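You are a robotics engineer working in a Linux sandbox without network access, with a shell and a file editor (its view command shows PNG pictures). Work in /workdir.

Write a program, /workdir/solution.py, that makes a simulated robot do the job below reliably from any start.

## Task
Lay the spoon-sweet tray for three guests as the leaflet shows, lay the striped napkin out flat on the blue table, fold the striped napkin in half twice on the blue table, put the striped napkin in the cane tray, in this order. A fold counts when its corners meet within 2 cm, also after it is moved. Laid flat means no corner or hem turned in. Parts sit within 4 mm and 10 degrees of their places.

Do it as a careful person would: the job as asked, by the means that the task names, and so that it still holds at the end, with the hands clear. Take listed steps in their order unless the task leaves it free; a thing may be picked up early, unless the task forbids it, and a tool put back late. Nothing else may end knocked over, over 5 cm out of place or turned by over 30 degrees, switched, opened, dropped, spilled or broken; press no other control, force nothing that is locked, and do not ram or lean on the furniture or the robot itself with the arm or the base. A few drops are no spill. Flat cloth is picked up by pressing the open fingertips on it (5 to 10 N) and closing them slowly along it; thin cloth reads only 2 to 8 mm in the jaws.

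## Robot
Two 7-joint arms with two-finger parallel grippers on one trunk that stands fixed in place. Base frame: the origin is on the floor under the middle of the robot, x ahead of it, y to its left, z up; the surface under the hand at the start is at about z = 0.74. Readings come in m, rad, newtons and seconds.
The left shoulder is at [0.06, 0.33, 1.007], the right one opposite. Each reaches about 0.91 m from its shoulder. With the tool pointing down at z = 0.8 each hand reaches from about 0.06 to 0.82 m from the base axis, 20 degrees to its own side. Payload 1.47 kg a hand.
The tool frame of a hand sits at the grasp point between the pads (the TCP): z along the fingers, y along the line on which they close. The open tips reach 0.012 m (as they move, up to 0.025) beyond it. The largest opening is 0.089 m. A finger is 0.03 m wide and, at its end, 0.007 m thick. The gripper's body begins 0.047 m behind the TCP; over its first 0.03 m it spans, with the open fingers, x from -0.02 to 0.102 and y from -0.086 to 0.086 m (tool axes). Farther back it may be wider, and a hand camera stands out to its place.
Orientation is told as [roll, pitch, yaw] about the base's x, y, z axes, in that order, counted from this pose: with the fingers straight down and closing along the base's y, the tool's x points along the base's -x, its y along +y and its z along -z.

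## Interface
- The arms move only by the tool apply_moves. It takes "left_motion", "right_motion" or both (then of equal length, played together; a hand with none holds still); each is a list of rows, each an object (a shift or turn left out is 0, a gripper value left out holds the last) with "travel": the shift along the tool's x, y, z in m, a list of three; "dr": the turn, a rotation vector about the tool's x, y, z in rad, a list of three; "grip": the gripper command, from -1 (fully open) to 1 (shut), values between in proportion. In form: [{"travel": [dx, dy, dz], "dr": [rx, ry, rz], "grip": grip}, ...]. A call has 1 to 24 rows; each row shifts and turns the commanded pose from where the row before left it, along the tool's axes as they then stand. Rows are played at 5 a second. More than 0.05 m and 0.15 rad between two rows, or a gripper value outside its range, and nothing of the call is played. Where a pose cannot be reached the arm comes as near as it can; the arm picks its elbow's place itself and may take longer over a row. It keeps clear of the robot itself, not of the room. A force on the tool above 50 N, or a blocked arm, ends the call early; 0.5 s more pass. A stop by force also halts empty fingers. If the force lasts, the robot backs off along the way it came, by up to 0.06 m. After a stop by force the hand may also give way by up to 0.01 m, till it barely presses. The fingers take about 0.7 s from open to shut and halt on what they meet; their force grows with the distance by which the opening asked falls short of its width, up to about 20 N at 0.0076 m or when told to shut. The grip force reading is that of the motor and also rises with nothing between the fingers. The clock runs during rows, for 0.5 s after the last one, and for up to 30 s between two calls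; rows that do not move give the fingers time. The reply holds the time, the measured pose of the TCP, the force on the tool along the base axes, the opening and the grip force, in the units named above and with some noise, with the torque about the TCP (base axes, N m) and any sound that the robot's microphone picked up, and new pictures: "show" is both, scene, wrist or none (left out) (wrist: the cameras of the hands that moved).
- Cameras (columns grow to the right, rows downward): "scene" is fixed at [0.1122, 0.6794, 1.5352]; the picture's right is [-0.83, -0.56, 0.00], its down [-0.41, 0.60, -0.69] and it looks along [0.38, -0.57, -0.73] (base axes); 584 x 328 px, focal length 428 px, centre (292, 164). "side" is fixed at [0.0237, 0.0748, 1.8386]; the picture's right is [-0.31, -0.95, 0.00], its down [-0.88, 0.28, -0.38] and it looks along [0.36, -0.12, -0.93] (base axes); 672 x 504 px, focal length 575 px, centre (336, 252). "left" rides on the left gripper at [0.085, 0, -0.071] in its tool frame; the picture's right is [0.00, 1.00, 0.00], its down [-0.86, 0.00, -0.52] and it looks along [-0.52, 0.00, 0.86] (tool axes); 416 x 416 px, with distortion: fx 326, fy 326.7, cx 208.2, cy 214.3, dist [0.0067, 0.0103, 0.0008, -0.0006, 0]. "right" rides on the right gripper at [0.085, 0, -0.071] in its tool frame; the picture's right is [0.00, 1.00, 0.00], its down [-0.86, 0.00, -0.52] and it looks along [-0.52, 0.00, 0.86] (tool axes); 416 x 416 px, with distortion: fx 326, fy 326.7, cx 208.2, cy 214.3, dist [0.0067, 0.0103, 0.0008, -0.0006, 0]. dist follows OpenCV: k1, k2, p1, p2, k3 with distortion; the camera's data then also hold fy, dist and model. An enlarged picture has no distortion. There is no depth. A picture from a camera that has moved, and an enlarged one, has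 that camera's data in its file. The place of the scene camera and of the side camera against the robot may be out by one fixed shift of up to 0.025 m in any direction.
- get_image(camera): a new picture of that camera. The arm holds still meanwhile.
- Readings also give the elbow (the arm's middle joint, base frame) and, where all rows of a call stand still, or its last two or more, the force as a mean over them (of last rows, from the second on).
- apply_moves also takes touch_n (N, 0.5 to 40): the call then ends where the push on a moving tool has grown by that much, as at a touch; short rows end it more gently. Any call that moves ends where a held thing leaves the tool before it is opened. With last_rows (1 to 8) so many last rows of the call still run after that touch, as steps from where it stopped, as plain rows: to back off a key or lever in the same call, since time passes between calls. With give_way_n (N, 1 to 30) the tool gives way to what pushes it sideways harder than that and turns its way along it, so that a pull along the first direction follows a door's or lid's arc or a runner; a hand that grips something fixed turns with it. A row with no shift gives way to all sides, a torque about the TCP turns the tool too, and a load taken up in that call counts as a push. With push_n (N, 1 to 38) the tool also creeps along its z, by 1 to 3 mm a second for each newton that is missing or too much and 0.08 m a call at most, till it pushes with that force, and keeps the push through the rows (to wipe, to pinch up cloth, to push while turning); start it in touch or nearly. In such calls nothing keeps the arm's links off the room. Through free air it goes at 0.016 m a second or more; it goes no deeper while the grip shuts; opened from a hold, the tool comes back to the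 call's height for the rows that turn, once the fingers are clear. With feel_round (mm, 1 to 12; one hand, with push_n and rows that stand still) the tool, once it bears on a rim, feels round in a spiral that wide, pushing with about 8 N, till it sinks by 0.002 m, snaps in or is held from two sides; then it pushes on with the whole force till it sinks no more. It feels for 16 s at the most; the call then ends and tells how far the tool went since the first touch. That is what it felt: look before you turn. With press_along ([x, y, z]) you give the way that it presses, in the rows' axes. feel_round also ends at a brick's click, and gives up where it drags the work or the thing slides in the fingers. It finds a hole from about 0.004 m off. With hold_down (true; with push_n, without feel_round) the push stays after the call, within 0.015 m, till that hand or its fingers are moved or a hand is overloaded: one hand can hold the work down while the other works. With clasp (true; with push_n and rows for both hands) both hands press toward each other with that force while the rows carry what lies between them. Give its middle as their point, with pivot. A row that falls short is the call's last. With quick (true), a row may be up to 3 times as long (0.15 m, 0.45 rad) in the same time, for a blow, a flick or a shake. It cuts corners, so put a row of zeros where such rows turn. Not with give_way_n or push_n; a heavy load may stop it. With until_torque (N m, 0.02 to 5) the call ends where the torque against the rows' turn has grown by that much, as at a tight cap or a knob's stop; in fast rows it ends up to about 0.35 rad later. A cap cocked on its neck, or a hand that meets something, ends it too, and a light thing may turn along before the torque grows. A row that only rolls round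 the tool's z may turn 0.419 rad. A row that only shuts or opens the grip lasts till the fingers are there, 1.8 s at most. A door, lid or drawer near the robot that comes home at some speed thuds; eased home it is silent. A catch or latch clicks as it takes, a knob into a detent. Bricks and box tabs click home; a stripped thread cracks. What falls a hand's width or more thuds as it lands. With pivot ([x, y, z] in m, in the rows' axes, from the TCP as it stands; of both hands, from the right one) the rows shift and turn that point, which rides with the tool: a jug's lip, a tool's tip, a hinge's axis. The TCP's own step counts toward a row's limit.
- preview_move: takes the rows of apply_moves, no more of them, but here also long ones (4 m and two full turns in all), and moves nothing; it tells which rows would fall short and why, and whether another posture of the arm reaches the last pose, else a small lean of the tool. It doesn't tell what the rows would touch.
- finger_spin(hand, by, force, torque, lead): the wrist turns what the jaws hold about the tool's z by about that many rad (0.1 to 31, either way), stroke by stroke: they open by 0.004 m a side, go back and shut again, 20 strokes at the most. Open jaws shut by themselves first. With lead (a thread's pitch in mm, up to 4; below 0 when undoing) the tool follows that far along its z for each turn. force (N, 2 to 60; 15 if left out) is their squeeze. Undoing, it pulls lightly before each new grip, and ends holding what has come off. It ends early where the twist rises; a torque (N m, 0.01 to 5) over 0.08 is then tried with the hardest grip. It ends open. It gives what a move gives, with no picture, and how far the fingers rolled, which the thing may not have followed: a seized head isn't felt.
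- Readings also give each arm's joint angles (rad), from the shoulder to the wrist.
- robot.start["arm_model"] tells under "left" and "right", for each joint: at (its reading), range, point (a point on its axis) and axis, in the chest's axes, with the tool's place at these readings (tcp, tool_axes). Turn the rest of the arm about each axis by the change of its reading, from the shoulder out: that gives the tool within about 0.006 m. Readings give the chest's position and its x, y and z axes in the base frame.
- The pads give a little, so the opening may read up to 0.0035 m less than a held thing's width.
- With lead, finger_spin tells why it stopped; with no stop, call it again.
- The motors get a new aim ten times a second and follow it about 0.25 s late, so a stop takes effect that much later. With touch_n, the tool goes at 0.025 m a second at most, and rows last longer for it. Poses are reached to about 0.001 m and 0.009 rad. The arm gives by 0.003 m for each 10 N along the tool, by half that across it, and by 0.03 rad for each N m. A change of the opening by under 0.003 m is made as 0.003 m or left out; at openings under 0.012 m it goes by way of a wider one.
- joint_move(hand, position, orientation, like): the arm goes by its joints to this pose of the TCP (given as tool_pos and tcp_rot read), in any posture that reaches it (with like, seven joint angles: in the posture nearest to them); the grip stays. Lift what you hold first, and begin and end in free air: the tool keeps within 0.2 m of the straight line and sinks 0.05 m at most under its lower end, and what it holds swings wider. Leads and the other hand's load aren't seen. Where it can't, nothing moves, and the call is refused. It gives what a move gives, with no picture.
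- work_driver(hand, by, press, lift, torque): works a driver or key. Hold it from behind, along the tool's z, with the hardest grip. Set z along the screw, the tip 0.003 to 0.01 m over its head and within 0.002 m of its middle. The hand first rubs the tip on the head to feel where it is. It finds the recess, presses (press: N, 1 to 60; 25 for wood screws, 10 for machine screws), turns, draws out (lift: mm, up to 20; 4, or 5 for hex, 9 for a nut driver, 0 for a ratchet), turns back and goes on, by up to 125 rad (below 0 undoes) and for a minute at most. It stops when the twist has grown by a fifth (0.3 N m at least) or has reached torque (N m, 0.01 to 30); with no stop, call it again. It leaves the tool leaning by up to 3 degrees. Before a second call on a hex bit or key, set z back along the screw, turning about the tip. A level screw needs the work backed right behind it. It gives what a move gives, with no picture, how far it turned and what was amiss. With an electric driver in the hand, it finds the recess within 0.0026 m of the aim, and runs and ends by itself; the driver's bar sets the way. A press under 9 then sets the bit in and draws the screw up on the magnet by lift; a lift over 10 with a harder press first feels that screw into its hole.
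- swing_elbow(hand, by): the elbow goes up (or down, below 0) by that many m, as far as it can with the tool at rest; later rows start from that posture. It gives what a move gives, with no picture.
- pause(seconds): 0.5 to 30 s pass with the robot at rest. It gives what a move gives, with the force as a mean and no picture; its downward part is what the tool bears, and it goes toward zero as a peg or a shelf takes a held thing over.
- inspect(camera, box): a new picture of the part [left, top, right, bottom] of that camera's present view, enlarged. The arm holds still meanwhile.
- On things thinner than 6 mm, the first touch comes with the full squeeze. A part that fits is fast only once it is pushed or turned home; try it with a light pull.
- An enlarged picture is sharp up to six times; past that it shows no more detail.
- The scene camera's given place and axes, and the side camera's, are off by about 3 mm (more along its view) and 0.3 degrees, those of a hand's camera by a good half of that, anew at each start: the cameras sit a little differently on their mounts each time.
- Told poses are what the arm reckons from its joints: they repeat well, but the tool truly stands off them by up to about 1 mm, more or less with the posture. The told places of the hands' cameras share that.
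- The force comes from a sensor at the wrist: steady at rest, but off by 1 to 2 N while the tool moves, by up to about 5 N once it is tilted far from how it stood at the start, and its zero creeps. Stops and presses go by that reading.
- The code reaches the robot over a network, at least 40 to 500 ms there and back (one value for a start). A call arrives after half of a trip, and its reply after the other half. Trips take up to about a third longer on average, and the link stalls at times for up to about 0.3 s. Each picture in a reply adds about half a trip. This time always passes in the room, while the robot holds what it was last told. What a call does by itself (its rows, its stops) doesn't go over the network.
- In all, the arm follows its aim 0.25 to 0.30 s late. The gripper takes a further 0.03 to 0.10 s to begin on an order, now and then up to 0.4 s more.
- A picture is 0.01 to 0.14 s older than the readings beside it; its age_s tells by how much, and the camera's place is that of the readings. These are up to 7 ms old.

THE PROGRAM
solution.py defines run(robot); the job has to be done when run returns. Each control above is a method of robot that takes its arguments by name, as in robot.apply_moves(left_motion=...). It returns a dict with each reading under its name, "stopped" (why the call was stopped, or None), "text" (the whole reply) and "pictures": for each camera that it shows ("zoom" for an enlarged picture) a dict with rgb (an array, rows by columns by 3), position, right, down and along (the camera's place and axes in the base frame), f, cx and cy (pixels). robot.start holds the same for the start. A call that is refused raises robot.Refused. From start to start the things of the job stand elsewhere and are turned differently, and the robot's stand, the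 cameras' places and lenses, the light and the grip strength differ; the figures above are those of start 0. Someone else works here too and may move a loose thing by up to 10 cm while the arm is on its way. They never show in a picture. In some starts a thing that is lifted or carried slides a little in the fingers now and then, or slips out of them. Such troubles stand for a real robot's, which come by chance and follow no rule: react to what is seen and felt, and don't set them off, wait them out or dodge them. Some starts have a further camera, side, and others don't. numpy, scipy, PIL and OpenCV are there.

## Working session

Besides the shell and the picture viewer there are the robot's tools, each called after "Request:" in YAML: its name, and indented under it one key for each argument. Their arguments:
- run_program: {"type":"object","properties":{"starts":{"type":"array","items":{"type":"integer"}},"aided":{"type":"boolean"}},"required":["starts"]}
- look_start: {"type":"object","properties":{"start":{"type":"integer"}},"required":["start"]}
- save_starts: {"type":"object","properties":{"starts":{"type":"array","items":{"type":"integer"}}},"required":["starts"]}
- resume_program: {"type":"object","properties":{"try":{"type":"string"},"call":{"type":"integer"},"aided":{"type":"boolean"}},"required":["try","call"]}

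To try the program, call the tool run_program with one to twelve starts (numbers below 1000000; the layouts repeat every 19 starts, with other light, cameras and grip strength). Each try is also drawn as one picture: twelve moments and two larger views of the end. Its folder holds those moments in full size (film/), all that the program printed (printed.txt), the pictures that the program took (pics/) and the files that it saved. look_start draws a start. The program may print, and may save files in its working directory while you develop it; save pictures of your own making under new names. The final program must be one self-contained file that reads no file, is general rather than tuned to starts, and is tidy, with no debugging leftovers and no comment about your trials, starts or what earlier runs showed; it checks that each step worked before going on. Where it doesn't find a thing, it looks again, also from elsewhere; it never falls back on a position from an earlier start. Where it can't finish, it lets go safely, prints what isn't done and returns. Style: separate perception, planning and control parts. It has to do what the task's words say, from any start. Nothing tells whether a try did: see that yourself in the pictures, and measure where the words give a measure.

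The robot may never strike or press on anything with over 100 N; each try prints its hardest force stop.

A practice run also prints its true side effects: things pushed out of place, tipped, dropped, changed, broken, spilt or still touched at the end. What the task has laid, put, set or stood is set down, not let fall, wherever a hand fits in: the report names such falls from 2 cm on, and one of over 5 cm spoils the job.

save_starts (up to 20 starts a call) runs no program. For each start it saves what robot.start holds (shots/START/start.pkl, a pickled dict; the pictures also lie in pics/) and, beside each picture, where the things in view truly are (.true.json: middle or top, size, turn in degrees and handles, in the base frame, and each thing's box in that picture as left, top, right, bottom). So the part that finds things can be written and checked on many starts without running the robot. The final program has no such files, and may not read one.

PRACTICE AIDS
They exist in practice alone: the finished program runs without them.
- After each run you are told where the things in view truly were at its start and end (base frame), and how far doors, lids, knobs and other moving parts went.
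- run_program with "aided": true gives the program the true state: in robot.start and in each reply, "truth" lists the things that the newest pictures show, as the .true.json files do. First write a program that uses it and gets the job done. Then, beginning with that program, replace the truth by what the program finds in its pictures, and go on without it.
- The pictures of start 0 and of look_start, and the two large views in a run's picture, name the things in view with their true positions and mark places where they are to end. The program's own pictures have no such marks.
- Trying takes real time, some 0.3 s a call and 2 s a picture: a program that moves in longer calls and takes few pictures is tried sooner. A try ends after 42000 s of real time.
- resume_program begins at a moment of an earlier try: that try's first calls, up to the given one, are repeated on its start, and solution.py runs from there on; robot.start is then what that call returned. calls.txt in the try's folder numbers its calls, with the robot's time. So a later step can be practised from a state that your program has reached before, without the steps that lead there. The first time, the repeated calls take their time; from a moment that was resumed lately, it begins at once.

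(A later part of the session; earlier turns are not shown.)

```bash
cd /workdir/dev && cat p3b_napkin.py
```

```text
FINGERTIP = patch(np.linspace(-0.014, 0.014, 15), np.linspace(0.0005, 0.0065, 4))
STOW_OPENING = 0.06
PRESS_OPENING = 0.07
WIPE_OPENINGS = np.linspace(0.01, 0.066, 12)
TIP_LENGTH = 0.025
LEAN = 0.5
SCOOP_YAW, SCOOP_LEAN, SCOOP_OPENING, SCOOP_HEIGHT = 0.45, 0.9, 0.085, 0.009
HALF_DIAGONAL = NAPKIN_SIDE / 4 * np.sqrt(2)
HANGING_DIAGONAL = 0.166


@dataclass
class Style:
    """A way to pinch: a light push well inside the edge takes the top layer alone, a firm one takes all.
    `cover` is the share of each fingertip that lies on the cloth; `turn` turns the jaws from across a hem to along it."""
    opening: float
    push: float
    cover: float = 1.0
    inset: float = 0.0
    turn: float = 0.0


PLAIN = Style(0.038, 6, 0.55)
OTHER_STYLES = [Style(0.038, 3, inset=0.004), Style(0.038, 4, 0.5, turn=np.pi / 2), PLAIN,
                Style(0.044, 3, inset=0.025), Style(0.05, 7, inset=0.012)]
FOLD_STYLE = Style(0.037, 7, inset=0.008)
WIDER_TO_SPREAD = 0.016


def plan_site(table, solids):
    """Where the napkin can lie flat with room round it and in reach of both hands."""
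    ground, grid = Grid((0.05, -0.75), (0.95, 0.55), 0.002), Grid((0.3, -0.5), (0.7, 0.3), 0.004)
    free = 0.01 - table.gap(ground.xy)
    for solid in solids:
        free = np.minimum(free, solid.gap(ground.xy) - 0.2 * np.clip(solid.lift + solid.kind.height - 0.04, 0, 0.12))
    steps, best = np.linspace(-0.5, 0.5, 14) * NAPKIN_SIDE, None
    for yaw in np.arange(-0.4, 0.7, 0.05):
        site = Thing(NAPKIN, np.zeros(2), yaw)
        room = ground.read(free, grid.xy[:, :, None] + site.outward(patch(steps, steps))).min(-1)
        reach = np.ones(grid.shape)
        for hand, end in itertools.product(HANDS, (-1, 1)):
            out = np.linalg.norm(grid.xy + site.outward((end * 0.13, SIDE[hand] * 0.12)) - SHOULDER[hand][:2], axis=-1)
            reach = np.minimum(reach, np.minimum(0.70 - out, out - 0.24))
        merit = np.minimum(room, 0.03) + 0.05 * room + 0.2 * np.minimum(reach, 0.1) + np.minimum(reach, 0.02) - 0.02 * abs(yaw)
        cell = np.unravel_index(merit.argmax(), grid.shape)
        if best is None or merit[cell] > best[0]:
            best = merit[cell], Thing(NAPKIN, grid.xy[cell], yaw)
    return best[1]


def overview_pose(hand, spot, distance, turn=0.0):
    """A pose that looks straight down on a spot, or at a slant where that is out of reach."""
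    yaw = bearing(spot - SHOULDER[hand][:2]) + np.pi + turn
    poses = [viewing_pose(lifted(spot, 0), distance, yaw, slant, 0.1) for slant in (0.1, 0.0, 0.2, -0.1, 0.3, -0.2, -0.35)]
    return max(poses, key=lambda pose: min(reach_margin(hand, pose), 0.02))


def plan_pivot(site, solids):
    """The spot near the site where the napkin has room to turn round."""
    spots = site.xy + patch(*[np.arange(-0.08, 0.081, 0.004)] * 2)
    room = np.min([solid.gap(spots) for solid in solids], 0) - NAPKIN_SIDE / np.sqrt(2)
    return spots[(np.minimum(room, 0.012) - 0.1 * np.linalg.norm(spots - site.xy, axis=1)).argmax()]


def folding_place(site):
    """Where the napkin is to lie between its folds: near its site, and well before the right shoulder."""
    return np.array([site.xy[0] - 0.02, np.clip(site.xy[1], -0.24, -0.17)])


def near_edge(table, y):
    """The point of the table's near edge at a y."""
    track = patch(np.arange(0, 0.7, 0.001), y)
    return track[np.argmax(table.gap(track) < 0)]


def has_drop(table):
    """Whether cloth can hang down between the table and the robot's stand."""
    return near_edge(table, -0.2)[0] > STAND_FRONT + 0.055


def scooping_place(table):
    """The point of the table's edge, beside the robot's stand, where a finger can get under the folded napkin."""
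    return near_edge(table, np.clip(table.corners()[:, 1].min() + 0.085, STAND_END - 0.08, STAND_END - 0.053))


def lane(table):
    """The places by which the folded napkin's middle gets past the right shoulder."""
    x = max(scooping_place(table)[0] + 0.11, 0.32)
    return [np.array([x + 0.01, -0.27]), np.array([x, -0.42])]


@dataclass
class Handle:
    """A point of the folded napkin's outline, the way from there into the napkin, how far it can jut out
    over the table's edge without drooping, how high the lower finger lifts it, and the length that the jaws take."""
    xy: np.ndarray
    inward: float
    overhang: float
    heave: float
    bite: float

    def point(self, inward, height):
        return lifted(self.xy + inward * heading(self.inward), height)


def end_handle(cloth, spine, length):
    """The end of the napkin that is folded once, beside its open corners. The open side has a known length,
    and is on the left for one who looks into the napkin."""
    near, far = sorted(cloth.corners_toward(spine + np.pi), key=lambda corner: corner @ heading(spine + np.pi / 2))
    inward = bearing(far - near)
    return Handle(far - turn2(inward) @ (length, 0.019), inward, 0.025, 0.015, 0.022)


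def corner_handle(cloth, spines):
    """The open corner of the napkin that is folded twice."""
    box, inward = cloth.box(), cloth.diagonal(spines[0] + wrap(spines[1] - spines[0]) / 2)
    return Handle(box.xy - np.hypot(*box.kind.half) * heading(inward), inward, 0.041, 0.007, 0.033)


def plan_shift(basket, site, pivot, table, solids):
    """The shortest way to slide the cane tray well clear of where the napkin is to lie, to turn, and to be scooped up."""
    shifts = [length * heading(angle) for length in np.arange(0, 0.45, 0.01) for angle in np.arange(-2.4, 0.8, 0.1)]
    strip, square = (scooping_place(table) + turn2(SCOOP_YAW) @ (ahead, -0.02) for ahead in (0.1, 0.168))
    circles = [(pivot, NAPKIN_SIDE / np.sqrt(2)), (strip, 0.56 * NAPKIN_SIDE), (square, HALF_DIAGONAL),
               *((xy, HALF_DIAGONAL) for xy in np.linspace(*lane(table), 4))]

    def room(shift):
        halfway, end = (Thing(BASKET, basket.xy + part * shift, basket.yaw) for part in (0.5, 1.0))
        edge = np.vstack([halfway.corners(), end.corners()])
        return min(site.gap(end.corners()).min() - 0.07, *(end.gap(xy) - radius - 0.02 for xy, radius in circles),
                   2 * (0.03 - table.gap(edge).max()), 0.72 - dist(end.xy, SHOULDER["right"][:2]),
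                   *(solid.gap(edge).min() - 0.01 for solid in solids), 0.0)

    return max(shifts, key=room)


def toward_home(basket, home, napkin):
    """The place on the cane tray's way home before it comes too near to the middle of the napkin, folded twice."""
    way = np.linspace(basket.xy, home, 30)
    return [basket.xy, *itertools.takewhile(lambda xy: replace(basket, xy=xy).gap(napkin) > HALF_DIAGONAL + 0.015, way)][-1]


def rim_grasp(basket, shift, solids, stripes):
    """The pose with the jaws astride a wall of the cane tray that is best in reach before and after a shift,
    and clear of the napkin if that lies inside."""
    def merit(pose):
        ends = [pose, pose.moved(shift)]
        return (min(*(reach_margin("right", end) for end in ends), 0.04) - 0.03 * abs(unit(pose.xy - basket.xy) @ turn2(np.pi / 2) @ unit(shift))
                + min(clearance(ends, hand_points(0.03), solids).min(), 0.02) + (min(stripes.gap(pose.xy), 0.03) if stripes else 0))

    return max((Pose(lifted(basket.xy + 0.092 * heading(wall), 0.037), wall + turn)
                for wall in basket.yaw + np.arange(4) * np.pi / 2 for turn in (-np.pi / 2, np.pi / 2)), key=merit)


def fingertips_at(hand, xy, height, yaw, lean):
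    """The pose with the shut fingertips at a point, leaning along the arm as far as its reach asks for."""
    out, best = unit(xy - SHOULDER[hand][:2]), None
    for extra in sorted(np.linspace(-0.7, 0.7, 15), key=abs) if height > 0.03 else (0.0,):
        pose = Pose([0, 0, 0], yaw, lean + extra * out)
        pose = pose.at(lifted(xy, height) - TIP_LENGTH * pose.R[:, 2])
        margin = reach_margin(hand, pose)
        if best is None or margin > best[0]:
            best = margin, pose
        if margin > 0.008:
            break
    return best[1]


@dataclass
class Line:
    """The level line between the hands' fingertips. Its yaw is the way ahead, with the left hand on the left;
    `tilt` leans the fingers that way. A line without span is one hand's place."""
    middle: np.ndarray
    yaw: float
    span: float
    height: float = 0.0
    tilt: float = 0.0

    @staticmethod
    def between(left, right):
        return Line((left + right) / 2, bearing(left - right) - np.pi / 2, dist(left, right))

    def end(self, hand):
        return self.middle + SIDE[hand] * self.span / 2 * heading(self.yaw + np.pi / 2)

    def moved(self, ahead, height, tilt=0.0):
        return replace(self, middle=self.middle + ahead * heading(self.yaw), height=height, tilt=tilt)

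    def pose(self, hand, turn):
        return fingertips_at(hand, self.end(hand), self.height, self.yaw + turn, self.tilt * heading(self.yaw))


def hoist(first, last):
    """Lines that lead from the table up to where the cloth hangs, rising before they go across."""
    return [replace(first, middle=first.middle + (last.middle - first.middle) * t ** 1.5, yaw=first.yaw + (last.yaw - first.yaw) * t ** 1.5,
                    height=first.height + (last.height - first.height) * np.sin(t * np.pi / 2), tilt=last.tilt * t ** 1.5)
            for t in np.linspace(0, 1, 7)[1:]]


def touching_down(last, way, length, run, dip=0.008):
    """The two lines between which hanging cloth first touches the table, while it is already on its way."""
    lower = last.moved(-way * (length - dip + run - 0.007), length - dip)
    return [lower.moved(-way * 2.3 * (dip + 0.014), length + 0.014), lower]


def drape(last, way, length, run, dip=0.008):
    """Lines along which cloth of a length, hanging from the hands, is drawn onto the table in the way ahead (1)
    or back (-1), and is drawn on by `run` to straighten it."""
    return touching_down(last, way, length, run, dip) + [
        last.moved(-way * 0.035, 0.035, last.tilt), last.moved(0, last.height + 0.012, last.tilt), last]


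def over_edge(table, last, length, aside=0.0):
    """Lines along which cloth of a length is lowered beyond the table's near edge and drawn up over it.
    Its hem then never meets the table end on, and what was bent under is pulled straight.
    Where only a slot is left between the table and the robot's stand, the hem is dipped into that:
    between the shoulders if the hands are as high as these."""
    yaw = last.yaw + wrap(table.yaw - last.yaw, np.pi / 2)
    track = last.middle - np.outer(np.arange(0, 0.6, 0.002), heading((yaw + last.yaw) / 2 + aside))
    edge, radius = replace(last, middle=track[np.argmax(table.gap(track) > 0)], yaw=yaw), length - 0.035
    if has_drop(table):
        entry, steps = edge, ((-0.025, 0.02), (-0.025, -0.035))
    else:
        entry = replace(edge, middle=np.array([STAND_FRONT + 0.009, last.span / 2 - 0.14 if length > 0.15 else edge.middle[1]]))
        steps = ((-0.036, 0.025), (-0.021, -0.008), (-0.001, -0.03), (0.035, -0.04))
    return [*(entry.moved(ahead, length + up, -LEAN) for ahead, up in steps),
            *(edge.moved(radius * np.sin(angle), radius * np.cos(angle), -LEAN) for angle in (0.4, 0.9)),
            last.moved(-0.035, 0.035, last.tilt), last.moved(0, last.height + 0.012, last.tilt), last]


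def room_along(lines, solids):
    """The least distance from the solids of cloth that hangs or trails from a row of lines."""
    across = np.array([np.linspace(line.end("left"), line.end("right"), 10) for line in lines])
    return min(solid.gap(np.linspace(across[:-1], across[1:], 8)).min() for solid in solids)


def room_to_land(lines, solids):
    """The room that cloth has on the last stretch of its way, and before that, where it may brush the fork block."""
    return min(room_along(lines[-5:], solids), room_along(lines, [solid for solid in solids if solid.kind is not BLOCK]) + 0.025)


@dataclass
class Pinch:
    """Where open jaws press on the cloth, and how the hand moves while they shut."""
    xy: np.ndarray
    closing: np.ndarray
    style: Style
    shift: np.ndarray = (0.0, 0.0)

    def pose(self, hand):
        return fingertips_at(hand, self.xy, 0.0, bearing(self.closing) + np.pi / 2, np.zeros(2))

    def shift_to_open(self, hand, pose, wider):
        """How the hand moves from a pose while the jaws open again, wider than they were at first."""
        return -turn2(pose.yaw - self.pose(hand).yaw) @ self.shift * (1 + wider / self.style.opening)


def pinch_near(cloth, xy, closing, style):
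    """The spot nearest to a point at which both open fingertips lie on the cloth."""
    spots = xy + patch(*[np.arange(-0.07, 0.07, 0.0015)] * 2)
    axes = np.array([turn2(np.pi / 2) @ closing, closing])
    tips = [spots[:, None] + side * (FINGERTIP + (0, style.opening / 2)) @ axes for side in (-1, 1)]
    covered = np.min([(cloth.grid.read(cloth.inside, tip) > style.inset).mean(1) for tip in tips], 0)
    return spots[(np.linalg.norm(spots - xy, axis=1) + np.maximum(style.cover - covered, 0)).argmin()]


@dataclass
class Carry:
    """Cloth is pinched, taken up along some lines and laid down along others; `turns` are the tools' yaws on a line."""
    pinches: dict
    turns: dict
    up: list
    down: list
    margin: float

    def start_pose(self, hand):
        return self.pinches[hand].pose(hand)

    def poses(self, lines):
        return {hand: [line.pose(hand, turn) for line in lines] for hand, turn in self.turns.items()}


def plan_carry(pinches, first, up, down, solids):
    """Turns each tool the way round that leaves the most room to its joints, to the things about and to the other arm."""
    options, best = {hand: [] for hand in pinches}, None
    for (hand, pinch), sign in itertools.product(pinches.items(), (1, -1)):
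        pinch = replace(pinch, closing=sign * pinch.closing)
        turn = bearing(pinch.closing) + np.pi / 2 - first.yaw
        poses = [pinch.pose(hand)] + [line.pose(hand, turn) for line in up + down]
        twists = np.array([arm_posture(hand, pose)[2] for pose in poses])
        swept = poses[:1] + [a.mix(b, t) for a, b in zip(poses, poses[1:]) for t in np.arange(1, 0, -0.03 / max(dist(a.p, b.p), 0.03))]
        swept.append(poses[0].moved(pinch.shift))
        opened = poses[-1].moved(pinch.shift_to_open(hand, poses[-1], WIDER_TO_SPREAD))
        margin = min(*(reach_margin(hand, pose) for pose in poses), 2 - np.abs(np.diff(twists)).max(initial=0),
                     clearance(swept, hand_points(pinch.style.opening), solids).min() - 0.002,
                     clearance([opened], hand_points(pinch.style.opening + WIDER_TO_SPREAD), solids)[0])
        options[hand].append((pinch, turn, poses, margin, np.abs(twists - np.pi).max()))
    for choice in itertools.product(*options.values()):
        chosen, turns, tracks, margins, twists = zip(*choice)
        apart = [arms_apart(dict(zip(pinches, poses))) - 0.004 for poses in zip(*tracks) if len(poses) == 2]
        margin = min([*margins, *apart])
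        merit = min(margin, 0.015) - 0.001 * sum(twists)
        if best is None or merit > best[0]:
            best = merit, Carry(dict(zip(pinches, chosen)), dict(zip(pinches, turns)), up, down, margin)
    return best[1]


def plan_tug(cloth, tip, style, hanging, site, solids):
    """One hand draws a tip of the napkin across its site: low over the table, or with a length of it hanging."""
    across = turn2(np.pi / 2) @ tip.outward
    pinch, carries = Pinch(pinch_near(cloth, tip.xy, across, replace(style, cover=style.cover ** 2)), across, style), []
    first = Line(pinch.xy, bearing(tip.outward), 0.0)
    for swing, radius in itertools.product((1.1, 1.4, 0.7, 1.8, 0.0, -0.7, -1.4, -1.8, 2.4, -2.4), (0.14, 0.1)):
        last = Line(site.xy + radius * heading(first.yaw + swing), first.yaw + (1 if hanging else 0.6) * swing, 0.0, 0.006)
        down = drape(last, 1, hanging, 0.0) if hanging else [replace(last, height=0.025), last]
        up = hoist(first, down[0]) if hanging else [replace(first, height=0.025)]
        carries.append(plan_carry({"right": pinch}, first, up, down, solids))
        if hanging:
            carries[-1].margin = min(carries[-1].margin, 0.3 * (room_along(down, solids) - 0.03))
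        if carries[-1].margin > 0.008:
            break
    return max(carries, key=lambda carry: carry.margin)


def hem_pinches(cloth, hem, style):
    """Pinches that plough up the ends of a hem, the line that the hands then hold,
    the way ahead (1) or back (-1) that leads out of the napkin, and how much of it will hang."""
    way, pinches = -np.sign((cloth.centre - hem.middle) @ heading(hem.yaw)), {}
    for hand in HANDS:
        inward = -way * heading(hem.yaw + way * SIDE[hand] * style.turn)
        pinches[hand] = Pinch(pinch_near(cloth, hem.end(hand), inward, style), inward, style, inward * style.opening / 2)
    first = Line.between(*(pinches[hand].xy + pinches[hand].shift for hand in HANDS))
    return pinches, first, way, NAPKIN_SIDE - style.opening * np.cos(style.turn) - style.inset - 0.005


def plan_spreading(cloth, left, right, style, site, table, solids):
    """Both hands take two tips, let the napkin hang from them, and draw it onto its site:
    over the table's edge if they hold its far side."""
    (pinches, first, way, hanging), carries = hem_pinches(cloth, Line.between(left.xy, right.xy), style), []
    last = Line(site.outward((way * (hanging - NAPKIN_SIDE / 2), 0)), first.yaw + wrap(site.yaw - first.yaw), first.span, 0.004)
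    landings = [over_edge(table, last, hanging, aside) for aside in (0.0, -0.2, 0.2) if way > 0]
    landings += [drape(replace(last, middle=last.middle + aside * heading(last.yaw + np.pi / 2)), way, hanging, run)
                 for run, aside in ((0.04, 0.0), (0.02, 0.0), (0.0, 0.0), (0.0, 0.025))]
    for down in landings:
        widest = [replace(line, span=NAPKIN_SIDE + 0.006) for line in down]
        carries.append(plan_carry(pinches, first, hoist(first, down[0]), widest, solids))
        if down[0].tilt:
            carries[-1].margin = min(carries[-1].margin, room_to_land(widest, solids))
        if carries[-1].margin > (0.002 if down[0].tilt else 0.008):
            break
    return max(carries, key=lambda carry: carry.margin)


@dataclass
class Stroke:
    """The poses through which one hand goes while its fingertips press on the napkin."""
    hand: str
    poses: list
    margin: float


def plan_wipe(flaw, solids):
    """As the jaws open, one finger keeps pressing on its spot and the other skims outward over a flaw."""
    anchor, wipes = lifted(flaw.xy - max(0.073, 2 * flaw.depth + 0.025) * flaw.outward, 0.001), []
    for hand, side in itertools.product(HANDS[::-1], (1, -1)):
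        poses = []
        for opening in WIPE_OPENINGS:
            lean = flaw.outward * np.arcsin(0.0016 / (opening + 0.007))
            pose = Pose([0, 0, 0], bearing(side * flaw.outward) - np.pi / 2, lean)
            poses.append(pose.at(anchor - pose.R @ (0.0, -side * (opening / 2 + 0.007), tip_length(opening))))
        margin = min(*(room_alone(hand, pose.moved(up=up)) for pose in poses[::len(poses) - 1] for up in (0.0, 0.05)),
                     *(clearance([pose], hand_points(opening), solids)[0] for pose, opening in zip(poses, WIPE_OPENINGS)))
        wipes.append(Stroke(hand, poses, margin))
    return max(wipes, key=lambda wipe: min(wipe.margin, 0.01))


def plan_sliding(stops, table, solids):
    """Open jaws press on the napkin's middle and take it through stops, each a place and the turn up to there."""
    strokes = []
    for hand, yaw in itertools.product(HANDS[::-1], np.arange(8) * np.pi / 4):
        poses = [Pose(lifted(xy, tip_length(PRESS_OPENING)), yaw + turned) for xy, turned in stops]
        twists = np.array([arm_posture(hand, pose)[2] for pose in poses])
        fingertips = poses[-1].xy + np.vstack([side * (FINGERTIP + (0, PRESS_OPENING / 2)) for side in (-1, 1)]) @ turn2(poses[-1].yaw).T
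        strokes.append(Stroke(hand, poses, min(*(room_alone(hand, pose) for pose in poses), 2 - np.abs(np.diff(twists)).max(),
                                               clearance(poses, hand_points(PRESS_OPENING), solids).min(),
                                               0.005 - table.gap(fingertips).max())))
    return max(strokes, key=lambda stroke: min(stroke.margin, 0.02))


def turning_at(xy, turn):
    """Stops that turn the napkin on the spot."""
    return [(xy, turn * part) for part in np.linspace(0, 1, 8)]


def edge_merit(cloth, a, b):
    """How likely two tips are the ends of one of the napkin's hems."""
    length, ahead = dist(a.xy, b.xy), turn2(np.pi / 2) @ unit(b.xy - a.xy)
    across = (cloth.outline - a.xy) @ ahead
    beyond = min(across.max(), -across.min())
    if length < 0.12:
        return -np.inf
    return (sum(tip.likeness + 0.5 * min(tip.turn, 1.4) for tip in (a, b)) - 25 * beyond
            - (20 if cloth.share > 0.8 else 6) * max(NAPKIN_SIDE - 0.005 - length, 0) - 30 * max(length - NAPKIN_SIDE - 0.012, 0))


def is_among(tip, spots):
    return any(dist(tip.xy, spot) < 0.07 for spot in spots)


def choose_tug(cloth, shunned, first):
    """The tip to draw out with one hand: at first the one nearest to the robot, later a true corner at none of the shunned spots."""
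    return max(cloth.tips(), key=lambda tip: min(tip.turn, 1.0) + 2 * tip.likeness * (not first) - is_among(tip, shunned)
               - (8 if first else 3) * dist(tip.xy, (0.2, 0.0)))


def choose_spreading(cloth, shunned, stuck, style, site, table, solids):
    """The carry by the likeliest hem that both hands reach, rather one that ends at none of the shunned spots,
    least of all at two if the work is stuck; and the turn of the napkin that would bring a much better hem to the front."""
    def merit(pair):
        old = [is_among(tip, shunned) for tip in pair]
        return edge_merit(cloth, *pair) - 0.3 * sum(old) - 3 * (stuck and all(old))

    pairs = sorted((pair for pair in itertools.permutations(cloth.tips(), 2) if merit(pair) > -0.5), key=merit, reverse=True)
    if not pairs:
        return None, 0.0
    best = Line.between(*(tip.xy for tip in pairs[0]))
    turn = wrap(site.yaw - best.yaw - np.pi * ((cloth.centre - best.middle) @ heading(best.yaw) < 0))
    gain = 0.25 if cloth.share > 0.7 else 2.0
    for left, right in pairs:
        if abs(wrap(Line.between(left.xy, right.xy).yaw - site.yaw)) < 2.1:
            carry = plan_spreading(cloth, left, right, style, site, table, solids)
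            note('EDGE', left, right, merit((left, right)), carry.margin, 'best', merit(pairs[0]))
            if carry.margin > -0.002:
                return carry, turn * (merit(pairs[0]) > merit((left, right)) + gain)
    return None, turn * (stuck or merit(pairs[0]) > gain - 0.5)


def plan_flip(cloth, flaw, site, solids):
    """Both hands let the napkin hang by a hem far from a flaw, lay its lower part down on its face,
    and the rest back over that."""
    corners, carries = cloth.corners(), []
    hems = [Line.between(corners[k], corners[k - step]) for k in range(4) for step in (1, 3)]
    for hem, shift in itertools.product(hems, patch((0.0, -0.04, 0.04), (0.02, -0.01))):
        if dist(hem.middle, flaw.xy) > 0.22 and abs(wrap(hem.yaw - site.yaw)) < 2.2:
            pinches, first, way, hanging = hem_pinches(cloth, replace(hem, span=hem.span - 0.008), PLAIN)
            middle, upper = Line(site.outward(shift), first.yaw + wrap(site.yaw - first.yaw), first.span), hanging - 0.17
            turning = middle.moved(-way * 0.115, upper + 0.004)
            down = touching_down(turning.moved(-way * upper, 0), -way, hanging, 0.04) + [
                turning, middle.moved(-way * 0.03, 0.03), middle.moved(0, 0.018), middle.moved(0, 0.008)]
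            carries.append(plan_carry(pinches, first, hoist(first, down[0]), down, solids))
            if carries[-1].margin > 0.006:
                break
    return max(carries, key=lambda carry: carry.margin, default=None)


def middle_line(cloth):
    """The line to fold the napkin along that faces the robot best, and the length of the halves."""
    corners = cloth.frame()
    middles = (corners + np.roll(corners, -1, 0)) / 2
    lines = [(Line.between(middles[k], middles[k - 2]), dist(middles[k - 1], middles[k - 3]) / 2) for k in range(4)]
    return min(lines, key=lambda option: abs(wrap(option[0].yaw - 0.2)))


def plan_fold(cloth, site, table, solids):
    """Both hands pinch up the ends of a middle line, let the halves hang together,
    and draw them onto the table: over its edge where there is room for that."""
    (line, length), best = middle_line(cloth), None
    first, hanging = replace(line, span=line.span - 2 * FOLD_STYLE.inset), length - FOLD_STYLE.opening / 2
    pinches = {hand: Pinch(first.end(hand), heading(first.yaw), FOLD_STYLE) for hand in HANDS}
    options = itertools.product((True, False), (0.0, 0.25, 0.5), patch(np.arange(-0.09, 0.07, 0.03), np.arange(-0.06, 0.1, 0.03)))
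    for by_edge, yaw, shift in sorted(options, key=lambda option: (not option[0], 2 * option[1] + 10 * np.linalg.norm(option[2]))):
        middle = Line(folding_place(site) + shift, first.yaw + wrap(yaw - first.yaw), first.span - 0.003)
        half = Thing(Kind("napkin", (length / 2, line.span / 2), 0.0, 0.0), middle.middle, middle.yaw)
        last = middle.moved(hanging - length / 2, 0.008, -LEAN)
        down = over_edge(table, last, hanging) if by_edge else drape(last, 1, hanging, 0.02)
        raised = replace(first, height=hanging + 0.055)
        up = [raised, *hoist(raised, replace(down[0], height=raised.height))[1::2]]
        margin = min(-table.gap(half.corners()).max() - 0.01, room_to_land(up[1:] + down, solids) - 0.015,
                     *(solid.gap(half.corners()).min() - 0.01 for solid in solids))
        if best and margin <= best.margin:
            continue
        carry = plan_carry(pinches, first, up, down, solids)
        carry.margin = min(carry.margin, margin)
        if best is None or carry.margin > best.margin:
            best = carry
        if best.margin > 0.003:
            break
    return best


def scoop_pose(point, yaw, lean, opening=0.0):
    """The pose with the jaws one over the other, the lower fingertip at a point, and the fingers leaning the way of `yaw`."""
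    pose = Pose([0, 0, 0], yaw + np.pi / 2, lean * heading(yaw))
    return pose.at(point - pose.R @ (0.0, opening / 2, tip_length(opening)))


def plan_scoop(handle):
    """Poses that take the lower fingertip down outside of a handle that juts out, in under it, and up with it."""
    under = handle.overhang - 0.012
    return [scoop_pose(handle.point(inward, height), handle.inward, SCOOP_LEAN, SCOOP_OPENING) for inward, height in
            ((-0.022, 0.07), (-0.022, -0.045), (under, -0.045), (under, -0.002), (under + 0.0028, handle.heave), (handle.bite, SCOOP_HEIGHT))]


def plan_turnover(handle, length):
    """Poses that turn one end of a length of cloth over onto the other, without pulling on the half that stays."""
    free = length / 2 - handle.bite + 0.0035
    return [scoop_pose(handle.point(handle.bite + on * free, SCOOP_HEIGHT + up * free), handle.inward, lean) for on, up, lean in
            ((0.29, 0.38, 0.6), (0.62, 0.6, 0.3), (0.96, 0.72, 0.0), (1.4, 0.48, -0.25), (1.82, 0.19, -0.55), (2.0, 0.066, -0.7))]


def plan_hoisting(handle):
    """Poses that lift the napkin by its corner without drawing it over the table's edge."""
    return [scoop_pose(handle.point(handle.bite + HANGING_DIAGONAL * (1 - np.cos(angle)),
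                                    SCOOP_HEIGHT + HANGING_DIAGONAL * (np.sin(angle) + 0.1 * angle ** 2)),
                       handle.inward, SCOOP_LEAN * (1 - angle / 2)) for angle in np.linspace(0.3, 1.5, 5)]


def plan_stowing(basket, solids, length=HANGING_DIAGONAL):
    """The napkin, hanging by its open corner, is laid on a corner of the cane tray's rim and drawn in along the diagonal."""
    strokes = []
    for yaw in basket.yaw + (np.arange(4) + 0.5) * np.pi / 2:
        ahead = np.append(heading(yaw), 0.0)
        rim, middle = lifted(basket.xy, basket.kind.height) + 0.126 * ahead, lifted(basket.xy, 0.0)
        poses = [scoop_pose(rim + 0.012 * ahead + (length + up) * UP, yaw, 0.2) for up in (0.025, -0.012)]
        poses += [scoop_pose(rim + (length - 0.012) * (np.cos(angle) * UP - np.sin(angle) * ahead), yaw, 0.2 + 0.4 * angle)
                  for angle in (0.4, 0.8, 1.2)]
        poses += [scoop_pose(middle - (length - HALF_DIAGONAL - short) * ahead + height * UP, yaw, 0.75)
                  for short, height in ((0.018, 0.04), (0.004, 0.02))]
        twists = np.array([arm_posture("right", pose)[2] for pose in poses])
        strokes.append(Stroke("right", poses, min(*(room_alone("right", pose) for pose in poses), 2 - np.abs(np.diff(twists)).max(),
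                                                  clearance(poses, hand_points(0.0), solids).min())))
    return max(strokes, key=lambda stroke: min(stroke.margin, 0.03) - 0.003 * abs(wrap(stroke.poses[0].yaw - np.pi / 2 - SCOOP_YAW)))


def plan_fetching(stripes, basket, site, solids):
    """One hand lifts the napkin out of the cane tray by any part, and draws it onto its site."""
    xy = basket.outward(np.clip(basket.inward(stripes.xy), -0.04, 0.04))
    first = Line(xy, bearing(site.xy - xy), 0.0)
    down = drape(Line(site.xy + 0.08 * heading(first.yaw), first.yaw, 0.0, 0.006), 1, 0.18, 0.0)
    pinch = Pinch(xy, heading(basket.yaw), Style(0.05, 10))
    return plan_carry({"right": pinch}, first, [replace(first, height=0.25)], down, solids)
```

```bash
cd /workdir/dev && cat p4_control.py && sed -n 1,140p p2_perception.py
```

```text
# ======================================================================================
# Control
# ======================================================================================

ROW_TIME = 0.2
ROWS_PER_CALL = 24
ROW_TURN = 0.14
STILL = {"travel": [0.0, 0.0, 0.0]}
HOVER = 0.095


def grip_command(opening):
    return float(np.clip(1 - 2 * opening / MAX_OPENING, -1, 1))


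def row_between(a, b):
    return {"travel": (a.R.T @ (b.p - a.p)).tolist(), "dr": Rotation.from_matrix(a.R.T @ b.R).as_rotvec().tolist()}


class Arms:
    """Moves the hands along straight stretches and keeps the newest readings."""

    def __init__(self, robot):
        self.robot = robot
        self.readings = robot.start

    def pose(self, hand):
        p = np.array(self.readings[hand + "_tool_pos"])
        R = Rotation.from_euler("xyz", self.readings[hand + "_tcp_rot"]).as_matrix() @ TOOL_DOWN
        last_joint = self.readings[hand + "_joint angles"][6] * (1 if hand == "left" else -1)
        return Pose.from_axes(p, R, bearing(p - 0.2 * R[:, 2] - SHOULDER[hand]) + np.pi + last_joint)

    def opening(self, hand):
        return self.readings[hand + "_width"]

    def squeeze(self, hand):
        return self.readings[hand + "_grip_force"]

    def force(self, hand):
        return np.array(self.readings[hand + "_ft_force"])

    def play(self, rows, **options):
        """Plays rows and tells how the call ended: done, touch, lost, short or blocked."""
        self.readings = self.robot.apply_moves(**{hand + "_motion": r for hand, r in rows.items()}, **options)
        stopped = self.readings["stopped"]
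        if stopped:
            return "touch" if "as was asked" in stopped else "lost" if "held" in stopped else "blocked"
        return "short" if "out of reach" in self.readings["text"] else "done"

    def rows(self, ways, speed, opening=None):
        """Rows of equal number that take each hand through its poses."""
        tracks = {hand: [self.pose(hand)] for hand in ways}
        for goals in zip(*ways.values()):
            goals = {hand: wound(hand, goal) for hand, goal in zip(ways, goals)}
            steps = 1
            for hand, b in goals.items():
                a = tracks[hand][-1]
                steps = max(steps, dist(a.p, b.p) / (speed * ROW_TIME),
                            (abs(b.yaw - a.yaw) + dist(a.lean, b.lean)) / ROW_TURN)
            steps = int(np.ceil(steps))
            for hand, b in goals.items():
                a = tracks[hand][-1]
                tracks[hand] += [a.mix(b, (i + 1) / steps) for i in range(steps)]
        grip = {} if opening is None else {"grip": grip_command(opening)}
        return {hand: [dict(row_between(a, b), **grip) for a, b in zip(track, track[1:])] for hand, track in tracks.items()}

    def follow(self, ways, speed=0.22, opening=None, **options):
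        rows = self.rows(ways, speed, opening)
        count = len(next(iter(rows.values())))
        for first in range(0, count, ROWS_PER_CALL):
            outcome = self.play({hand: r[first:first + ROWS_PER_CALL] for hand, r in rows.items()}, **options)
            if outcome != "done":
                return outcome
        return "done"

    def follow_through(self, ways, speed):
        """Follows ways also on from where a call ended early, since the jaws' hold on thin cloth is not always felt."""
        lead = next(iter(ways))
        while ways[lead] and self.follow(ways, speed) not in ("done", "blocked"):
            note('TRACE', self.readings['stopped'])
            nearest = np.argmin([dist(pose.p, self.pose(lead).p) for pose in ways[lead]])
            ways = {hand: way[max(nearest, 1):] for hand, way in ways.items()}

    def go(self, hand, *poses, **options):
        return self.follow({hand: poses}, **options)

    def settle(self, hand, pose, point=(0.0, 0.0, 0.0), tolerance=0.0004):
        """Takes out what the joints' friction leaves of a move, judged at a point that rides with the tool."""
        for _ in range(4):
            now = self.pose(hand)
            off = pose.p + pose.R @ point - now.p - now.R @ point
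            if np.linalg.norm(off * [1, 1, 0.3]) < tolerance:
                break
            self.go(hand, now.at(now.p + off))

    def set_opening(self, hands, opening, rows=2, **options):
        """Opens or shuts the jaws evenly over a number of rows."""
        ramps = {hand: np.linspace(grip_command(self.opening(hand)), grip_command(opening), rows + 1)[1:]
                 for hand in hands}
        return self.play({hand: [{"grip": float(g)} for g in ramp] for hand, ramp in ramps.items()}, **options)

    def rest(self, seconds=0.5):
        self.readings = self.robot.pause(seconds=seconds)

    def raise_elbow(self, hand):
        """Swings the elbow back over the line from shoulder to hand if it has drifted aside."""
        pose = self.pose(hand)
        ahead = unit((pose.p - 0.247 * pose.R[:, 2] - SHOULDER[hand])[:2])
        elbow = np.array(self.readings[hand + "_elbow"]) - SHOULDER[hand]
        if abs(ahead[0] * elbow[1] - ahead[1] * elbow[0]) > 0.06:
            try:
                self.readings = self.robot.swing_elbow(hand=hand, by=0.15)
            except self.robot.Refused:
                pass

    def unwind(self, hand):
        """Where the shoulder has wound up, brings it back with the hand staying where it is, high in free air."""
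        joints, pose = list(self.readings[hand + "_joint angles"]), self.pose(hand)
        if abs(joints[2]) > 0.6:
            joints[:3] = -SIDE[hand] * bearing(arm_links(hand, pose)[0]), 0.0, 0.0
            joints[4] = 0.0
            try:
                self.readings = self.robot.joint_move(hand=hand, position=self.readings[hand + "_tool_pos"],
                                                      orientation=self.readings[hand + "_tcp_rot"], like=joints)
            except self.robot.Refused:
                pass
            note('UNWIND', hand, self.readings[hand + "_joint angles"])

    def picture(self, hand, box=None):
        if box:
            return self.robot.inspect(camera=hand, box=box)["pictures"]["zoom"]
        return self.robot.get_image(camera=hand)["pictures"][hand]


class Setback(Exception):
    """An attempt that failed in a way that another one may mend."""


def persist(complaint, step, *arguments, attempts=6):
    """Repeats a step after each setback, and gives up with the complaint in the end."""
    for _ in range(attempts):
        try:
            return step(*arguments)
        except Setback as setback:
            note('SETBACK', setback)
            reason = setback
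    raise Trouble(f"{complaint}: {reason}")


class Bench:
    """The arms, their cameras and the scene: looking, and getting about."""

    def __init__(self, robot):
        self.arms, self.scene = Arms(robot), Scene()
        self.mounts = {hand: np.zeros(6) for hand in HANDS}
        self.tints = {hand: TABLE_TINT for hand in HANDS}
        self.calibrated = set()

    def look(self, hand, box=None):
        arms = self.arms
        view = View(arms.picture(hand, box), hand, arms.pose(hand), arms.opening(hand), self.mounts[hand], self.tints[hand])
        self.tints[hand] = view.tint
        return view

    def travel(self, hand, goal, opening=None, load=np.zeros((0, 3))):
        """Takes a hand, with the points of its load, over whatever stands in between."""
        arms = self.arms
        body = np.vstack([hand_points(arms.opening(hand) if opening is None else opening), load])
        for attempt in range(3):
            if attempt:
                arms.raise_elbow(hand)
                arms.go(hand, arms.pose(hand).moved(0.02 * unit(EASY_REACH[hand] - arms.pose(hand).xy), 0.005), speed=0.06)
            route = plan_route(hand, arms.pose(hand), goal, body, self.scene.solids())
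            if opening is not None and route[0].height > arms.pose(hand).height + 0.005:
                arms.go(hand, route[0])
            if arms.go(hand, *route, opening=opening) != "short" or dist(arms.pose(hand).p, goal.p) < 0.01:
                break

    def park(self, hand):
        if dist(self.arms.pose(hand).p, PARKED[hand].p) > 0.02:
            self.travel(hand, PARKED[hand])
        self.arms.unwind(hand)

    def take_turn(self, hand):
        """Clears the table for one hand."""
        self.park(HANDS[hand == "left"])

    def survey(self):
        """Looks the whole table over with both hands, from other places again while something is missing."""
        arms = self.arms
        arms.follow({hand: [arms.pose(hand).at_height(0.36)] for hand in HANDS})
        arms.follow({hand: [survey_pose(hand, SURVEY_SPOTS[hand][0], 0.1)] for hand in HANDS}, opening=MAX_OPENING)
        for shift, slant in ((0.0, 0.1), (0.06, -0.1)):
            views = []
            for hand in HANDS:
                arms.raise_elbow(hand)
                for spot in SURVEY_SPOTS[hand]:
                    arms.go(hand, survey_pose(hand, np.add(spot, shift), slant))
                    views.append(self.look(hand))
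                arms.go(hand, PARKED[hand])
            if self.scene.survey(views, strays=shift > 0):
                break
        note('survey', [(t.kind.name, t.xy, round(t.yaw, 2), round(t.score, 2)) for t in self.scene.standing()])

    def calibrate(self, hand, tray):
        """Finds how a hand's camera truly sits, from views of a tray with the tool turned on the spot."""
        if hand in self.calibrated:
            return
        views = []
        for pose in calibration_poses(hand, tray, self.scene.solids()):
            self.travel(hand, pose, MAX_OPENING)
            view, before = self.look(hand), tray.xy
            if self.scene.refresh(view, tray):
                views = (views if dist(before, tray.xy) < 0.009 else []) + [view.without(self.scene.upright())]
        if len(views) >= 3:
            mount = np.zeros(6)
            found = fit(views, tray, (0.008, 0.004, 0.002, 0.002), mount=mount)
            note('mount', hand, mount * 1000, found.score)
            if found.score > 0.7 and np.linalg.norm(mount[:3]) < 0.006:
                tray.xy, tray.yaw, self.mounts[hand] = found.xy, found.yaw, mount
                self.calibrated.add(hand)

    def let_go(self, hand, opening):
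        """Opens the jaws and draws them up off what they held."""
        arms = self.arms
        arms.set_opening([hand], opening, rows=4)
        arms.go(hand, arms.pose(hand).moved(up=0.04), speed=0.08)
        arms.go(hand, arms.pose(hand).moved(up=HOVER - 0.04))

    def stand_down(self):
        """Lowers whatever the hands still hold until it rests, lets go of it, and clears the table."""
        arms = self.arms
        for hand in HANDS:
            if arms.squeeze(hand) > 4 and arms.opening(hand) > 0.001:
                arms.go(hand, arms.pose(hand).at_height(0.03), speed=0.02, touch_n=4)
                self.let_go(hand, arms.opening(hand) + 0.015)
        for hand in HANDS:
            self.park(hand)


# ======================================================================================
# Perception
# ======================================================================================

BRIGHTNESS = np.array([1.0, 1.0, 1.0]) / 3
WARMTH = np.array([1.0, 0.0, -1.0])
TABLE_TINT = np.array([-0.27, 0.0, 0.03])


class View:
    """A hand camera's picture in log colours, with the table's colour as zero.
    `tint` stands in for that colour where the picture shows too little of the table."""

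    def __init__(self, picture, hand, tool, opening, mount, tint=TABLE_TINT):
        self.picture, self.hand, self.tool = picture, hand, tool
        self.remount(mount)
        rgb = np.log(picture["rgb"].astype(np.float32) + 8)
        self.clear = np.ones(rgb.shape[:2], np.uint8)
        for side in (-1, 1):
            self.hide(tool.p + finger_corners(opening, side) @ tool.R.T)
        teal = rgb[..., 1] - rgb[..., 0]
        blue = (teal > 0.08) & (rgb[..., 2] - rgb[..., 0] > -0.08) & (self.clear > 0)
        if blue.sum() > 2000:
            table = np.median(rgb[blue & (teal > np.percentile(teal[blue], 75) - 0.08)], 0)
        else:
            table = np.median(rgb[..., 1]) + tint
        self.colour, self.tint = (rgb - table).astype(np.float32), table - table[1]

    def remount(self, mount):
        """Corrects the told camera place by a shift and a turn in the camera's own axes."""
        told = np.array([self.picture[axis] for axis in ("right", "down", "along")]).T
        self.eye = np.array(self.picture["position"]) + told @ mount[:3]
        self.axes = told @ rotation(mount[3:])

    def project(self, points):
        """Pixel columns and rows of points; far outside the picture for points behind the camera."""
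        p = self.picture
        local = (np.asarray(points, float) - self.eye) @ self.axes
        depth = np.maximum(local[..., 2], 1e-3)
        x, y = local[..., 0] / depth, local[..., 1] / depth
        k1, k2, p1, p2, _ = p.get("dist", np.zeros(5))
        r2 = np.minimum(x * x + y * y, 1.5)
        gain = 1 + k1 * r2 + k2 * r2 * r2
        x, y = x * gain + 2 * p1 * x * y + p2 * (r2 + 2 * x * x), y * gain + p1 * (r2 + 2 * y * y) + 2 * p2 * x * y
        uv = np.stack([p["cx"] + p["f"] * x, p["cy"] + p.get("fy", p["f"]) * y], -1) - 0.5
        return np.where(local[..., 2:] > 1e-3, np.clip(uv, -5000, 5000), -5000)

    def square_round(self, points):
        """A square part of the picture that holds these points, as left, top, right and bottom."""
        uv, size = self.project(points), min(self.clear.shape)
        side = int(min(np.ptp(uv, axis=0).max() + 8, size))
        low = np.clip((uv.min(0) + uv.max(0) - side) / 2, 0, size - side).astype(int)
        return [*low.tolist(), *(low + side).tolist()]

    def hide(self, corners):
        """Marks the part of the picture that a body with these corners covers."""
        corners = corners[(corners - self.eye) @ self.axes[:, 2] > 0.01]
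        if len(corners) > 2:
            cv2.fillConvexPoly(self.clear, cv2.convexHull(self.project(corners).round().astype(np.int32)), 0)

    def without(self, things):
        """The same view with all that these things cover hidden."""
        view = copy.copy(self)
        view.clear = self.clear.copy()
        for thing in things:
            view.hide(thing.corners(0.002))
        return view

    def sees(self, points):
        """The share of these points that is in sight."""
        return self.sample(np.reshape(points, (1, -1, 3)))[1].mean()

    def sample(self, points):
        """Colours at a two-dimensional array of points, and where they are in sight."""
        uv = self.project(points).astype(np.float32)
        colour = cv2.remap(self.colour, uv, None, cv2.INTER_LINEAR, borderMode=cv2.BORDER_REPLICATE)
        return colour, cv2.remap(self.clear, uv, None, cv2.INTER_NEAREST) > 0


def finger_corners(opening, side):
    tip = tip_length(opening)
    return np.array([[x, side * (opening / 2 + y), tip - z] for x in (-0.017, 0.017)
                     for y, z in ((-0.001, -0.002), (0.009, -0.002), (-0.001, 0.045), (0.03, 0.045))])


@dataclass
class Edge:
    """A level edge of a thing, in the thing's frame. `contrast` weighs the colours so that they rise outward.
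    An edge that tops a `wall` is sharp only where that wall faces away from the camera."""
    points: np.ndarray
    normals: np.ndarray
    contrast: np.ndarray
    height: float
    wall: bool = False


def rings(circles, contrast, height, count=32):
    normals = heading(np.arange(count) * 2 * np.pi / count).T
    return Edge(np.vstack([np.array([x, y]) + r * normals for x, y, r in circles]),
                np.tile(normals, (len(circles), 1)), np.array(contrast), height)


def frames(centres, half, contrast, height, spacing, wall=False):
    points, normals = [], []
    for centre, axis, side in itertools.product(centres, (0, 1), (-1, 1)):
        normal = side * np.eye(2)[axis]
        count = max(2, round(2 * half[1 - axis] / spacing))
        for along in np.linspace(-1, 1, count + 2)[1:-1] * half[1 - axis]:
            points.append(np.array(centre) + normal * half[axis] + np.eye(2)[1 - axis] * along)
            normals.append(normal)
    return Edge(np.array(points), np.array(normals), np.array(contrast), height, wall)


def lines(stretches, contrast, height):
    """An edge of straight stretches, each with its middle, its normal and half of its length."""
    points = [np.add(middle, turn2(np.pi / 2) @ normal * along) for middle, normal, half in stretches
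              for along in np.linspace(-half, half, 8)]
    return Edge(np.array(points), np.repeat([normal for _, normal, _ in stretches], 8, 0), np.array(contrast), height)


@dataclass(eq=False)
class Kind:
    """What one kind of thing looks like, and the room it takes: a box with rounded corners."""
    name: str
    half: tuple
    radius: float
    height: float
    warmth: tuple = (0.0, 0.0)
    least_match: float = 0.5
    period: float = 0.0
    edges: list = field(default_factory=list)


@dataclass(eq=False)
class Thing:
    kind: Kind
    xy: np.ndarray
    yaw: float = 0.0
```

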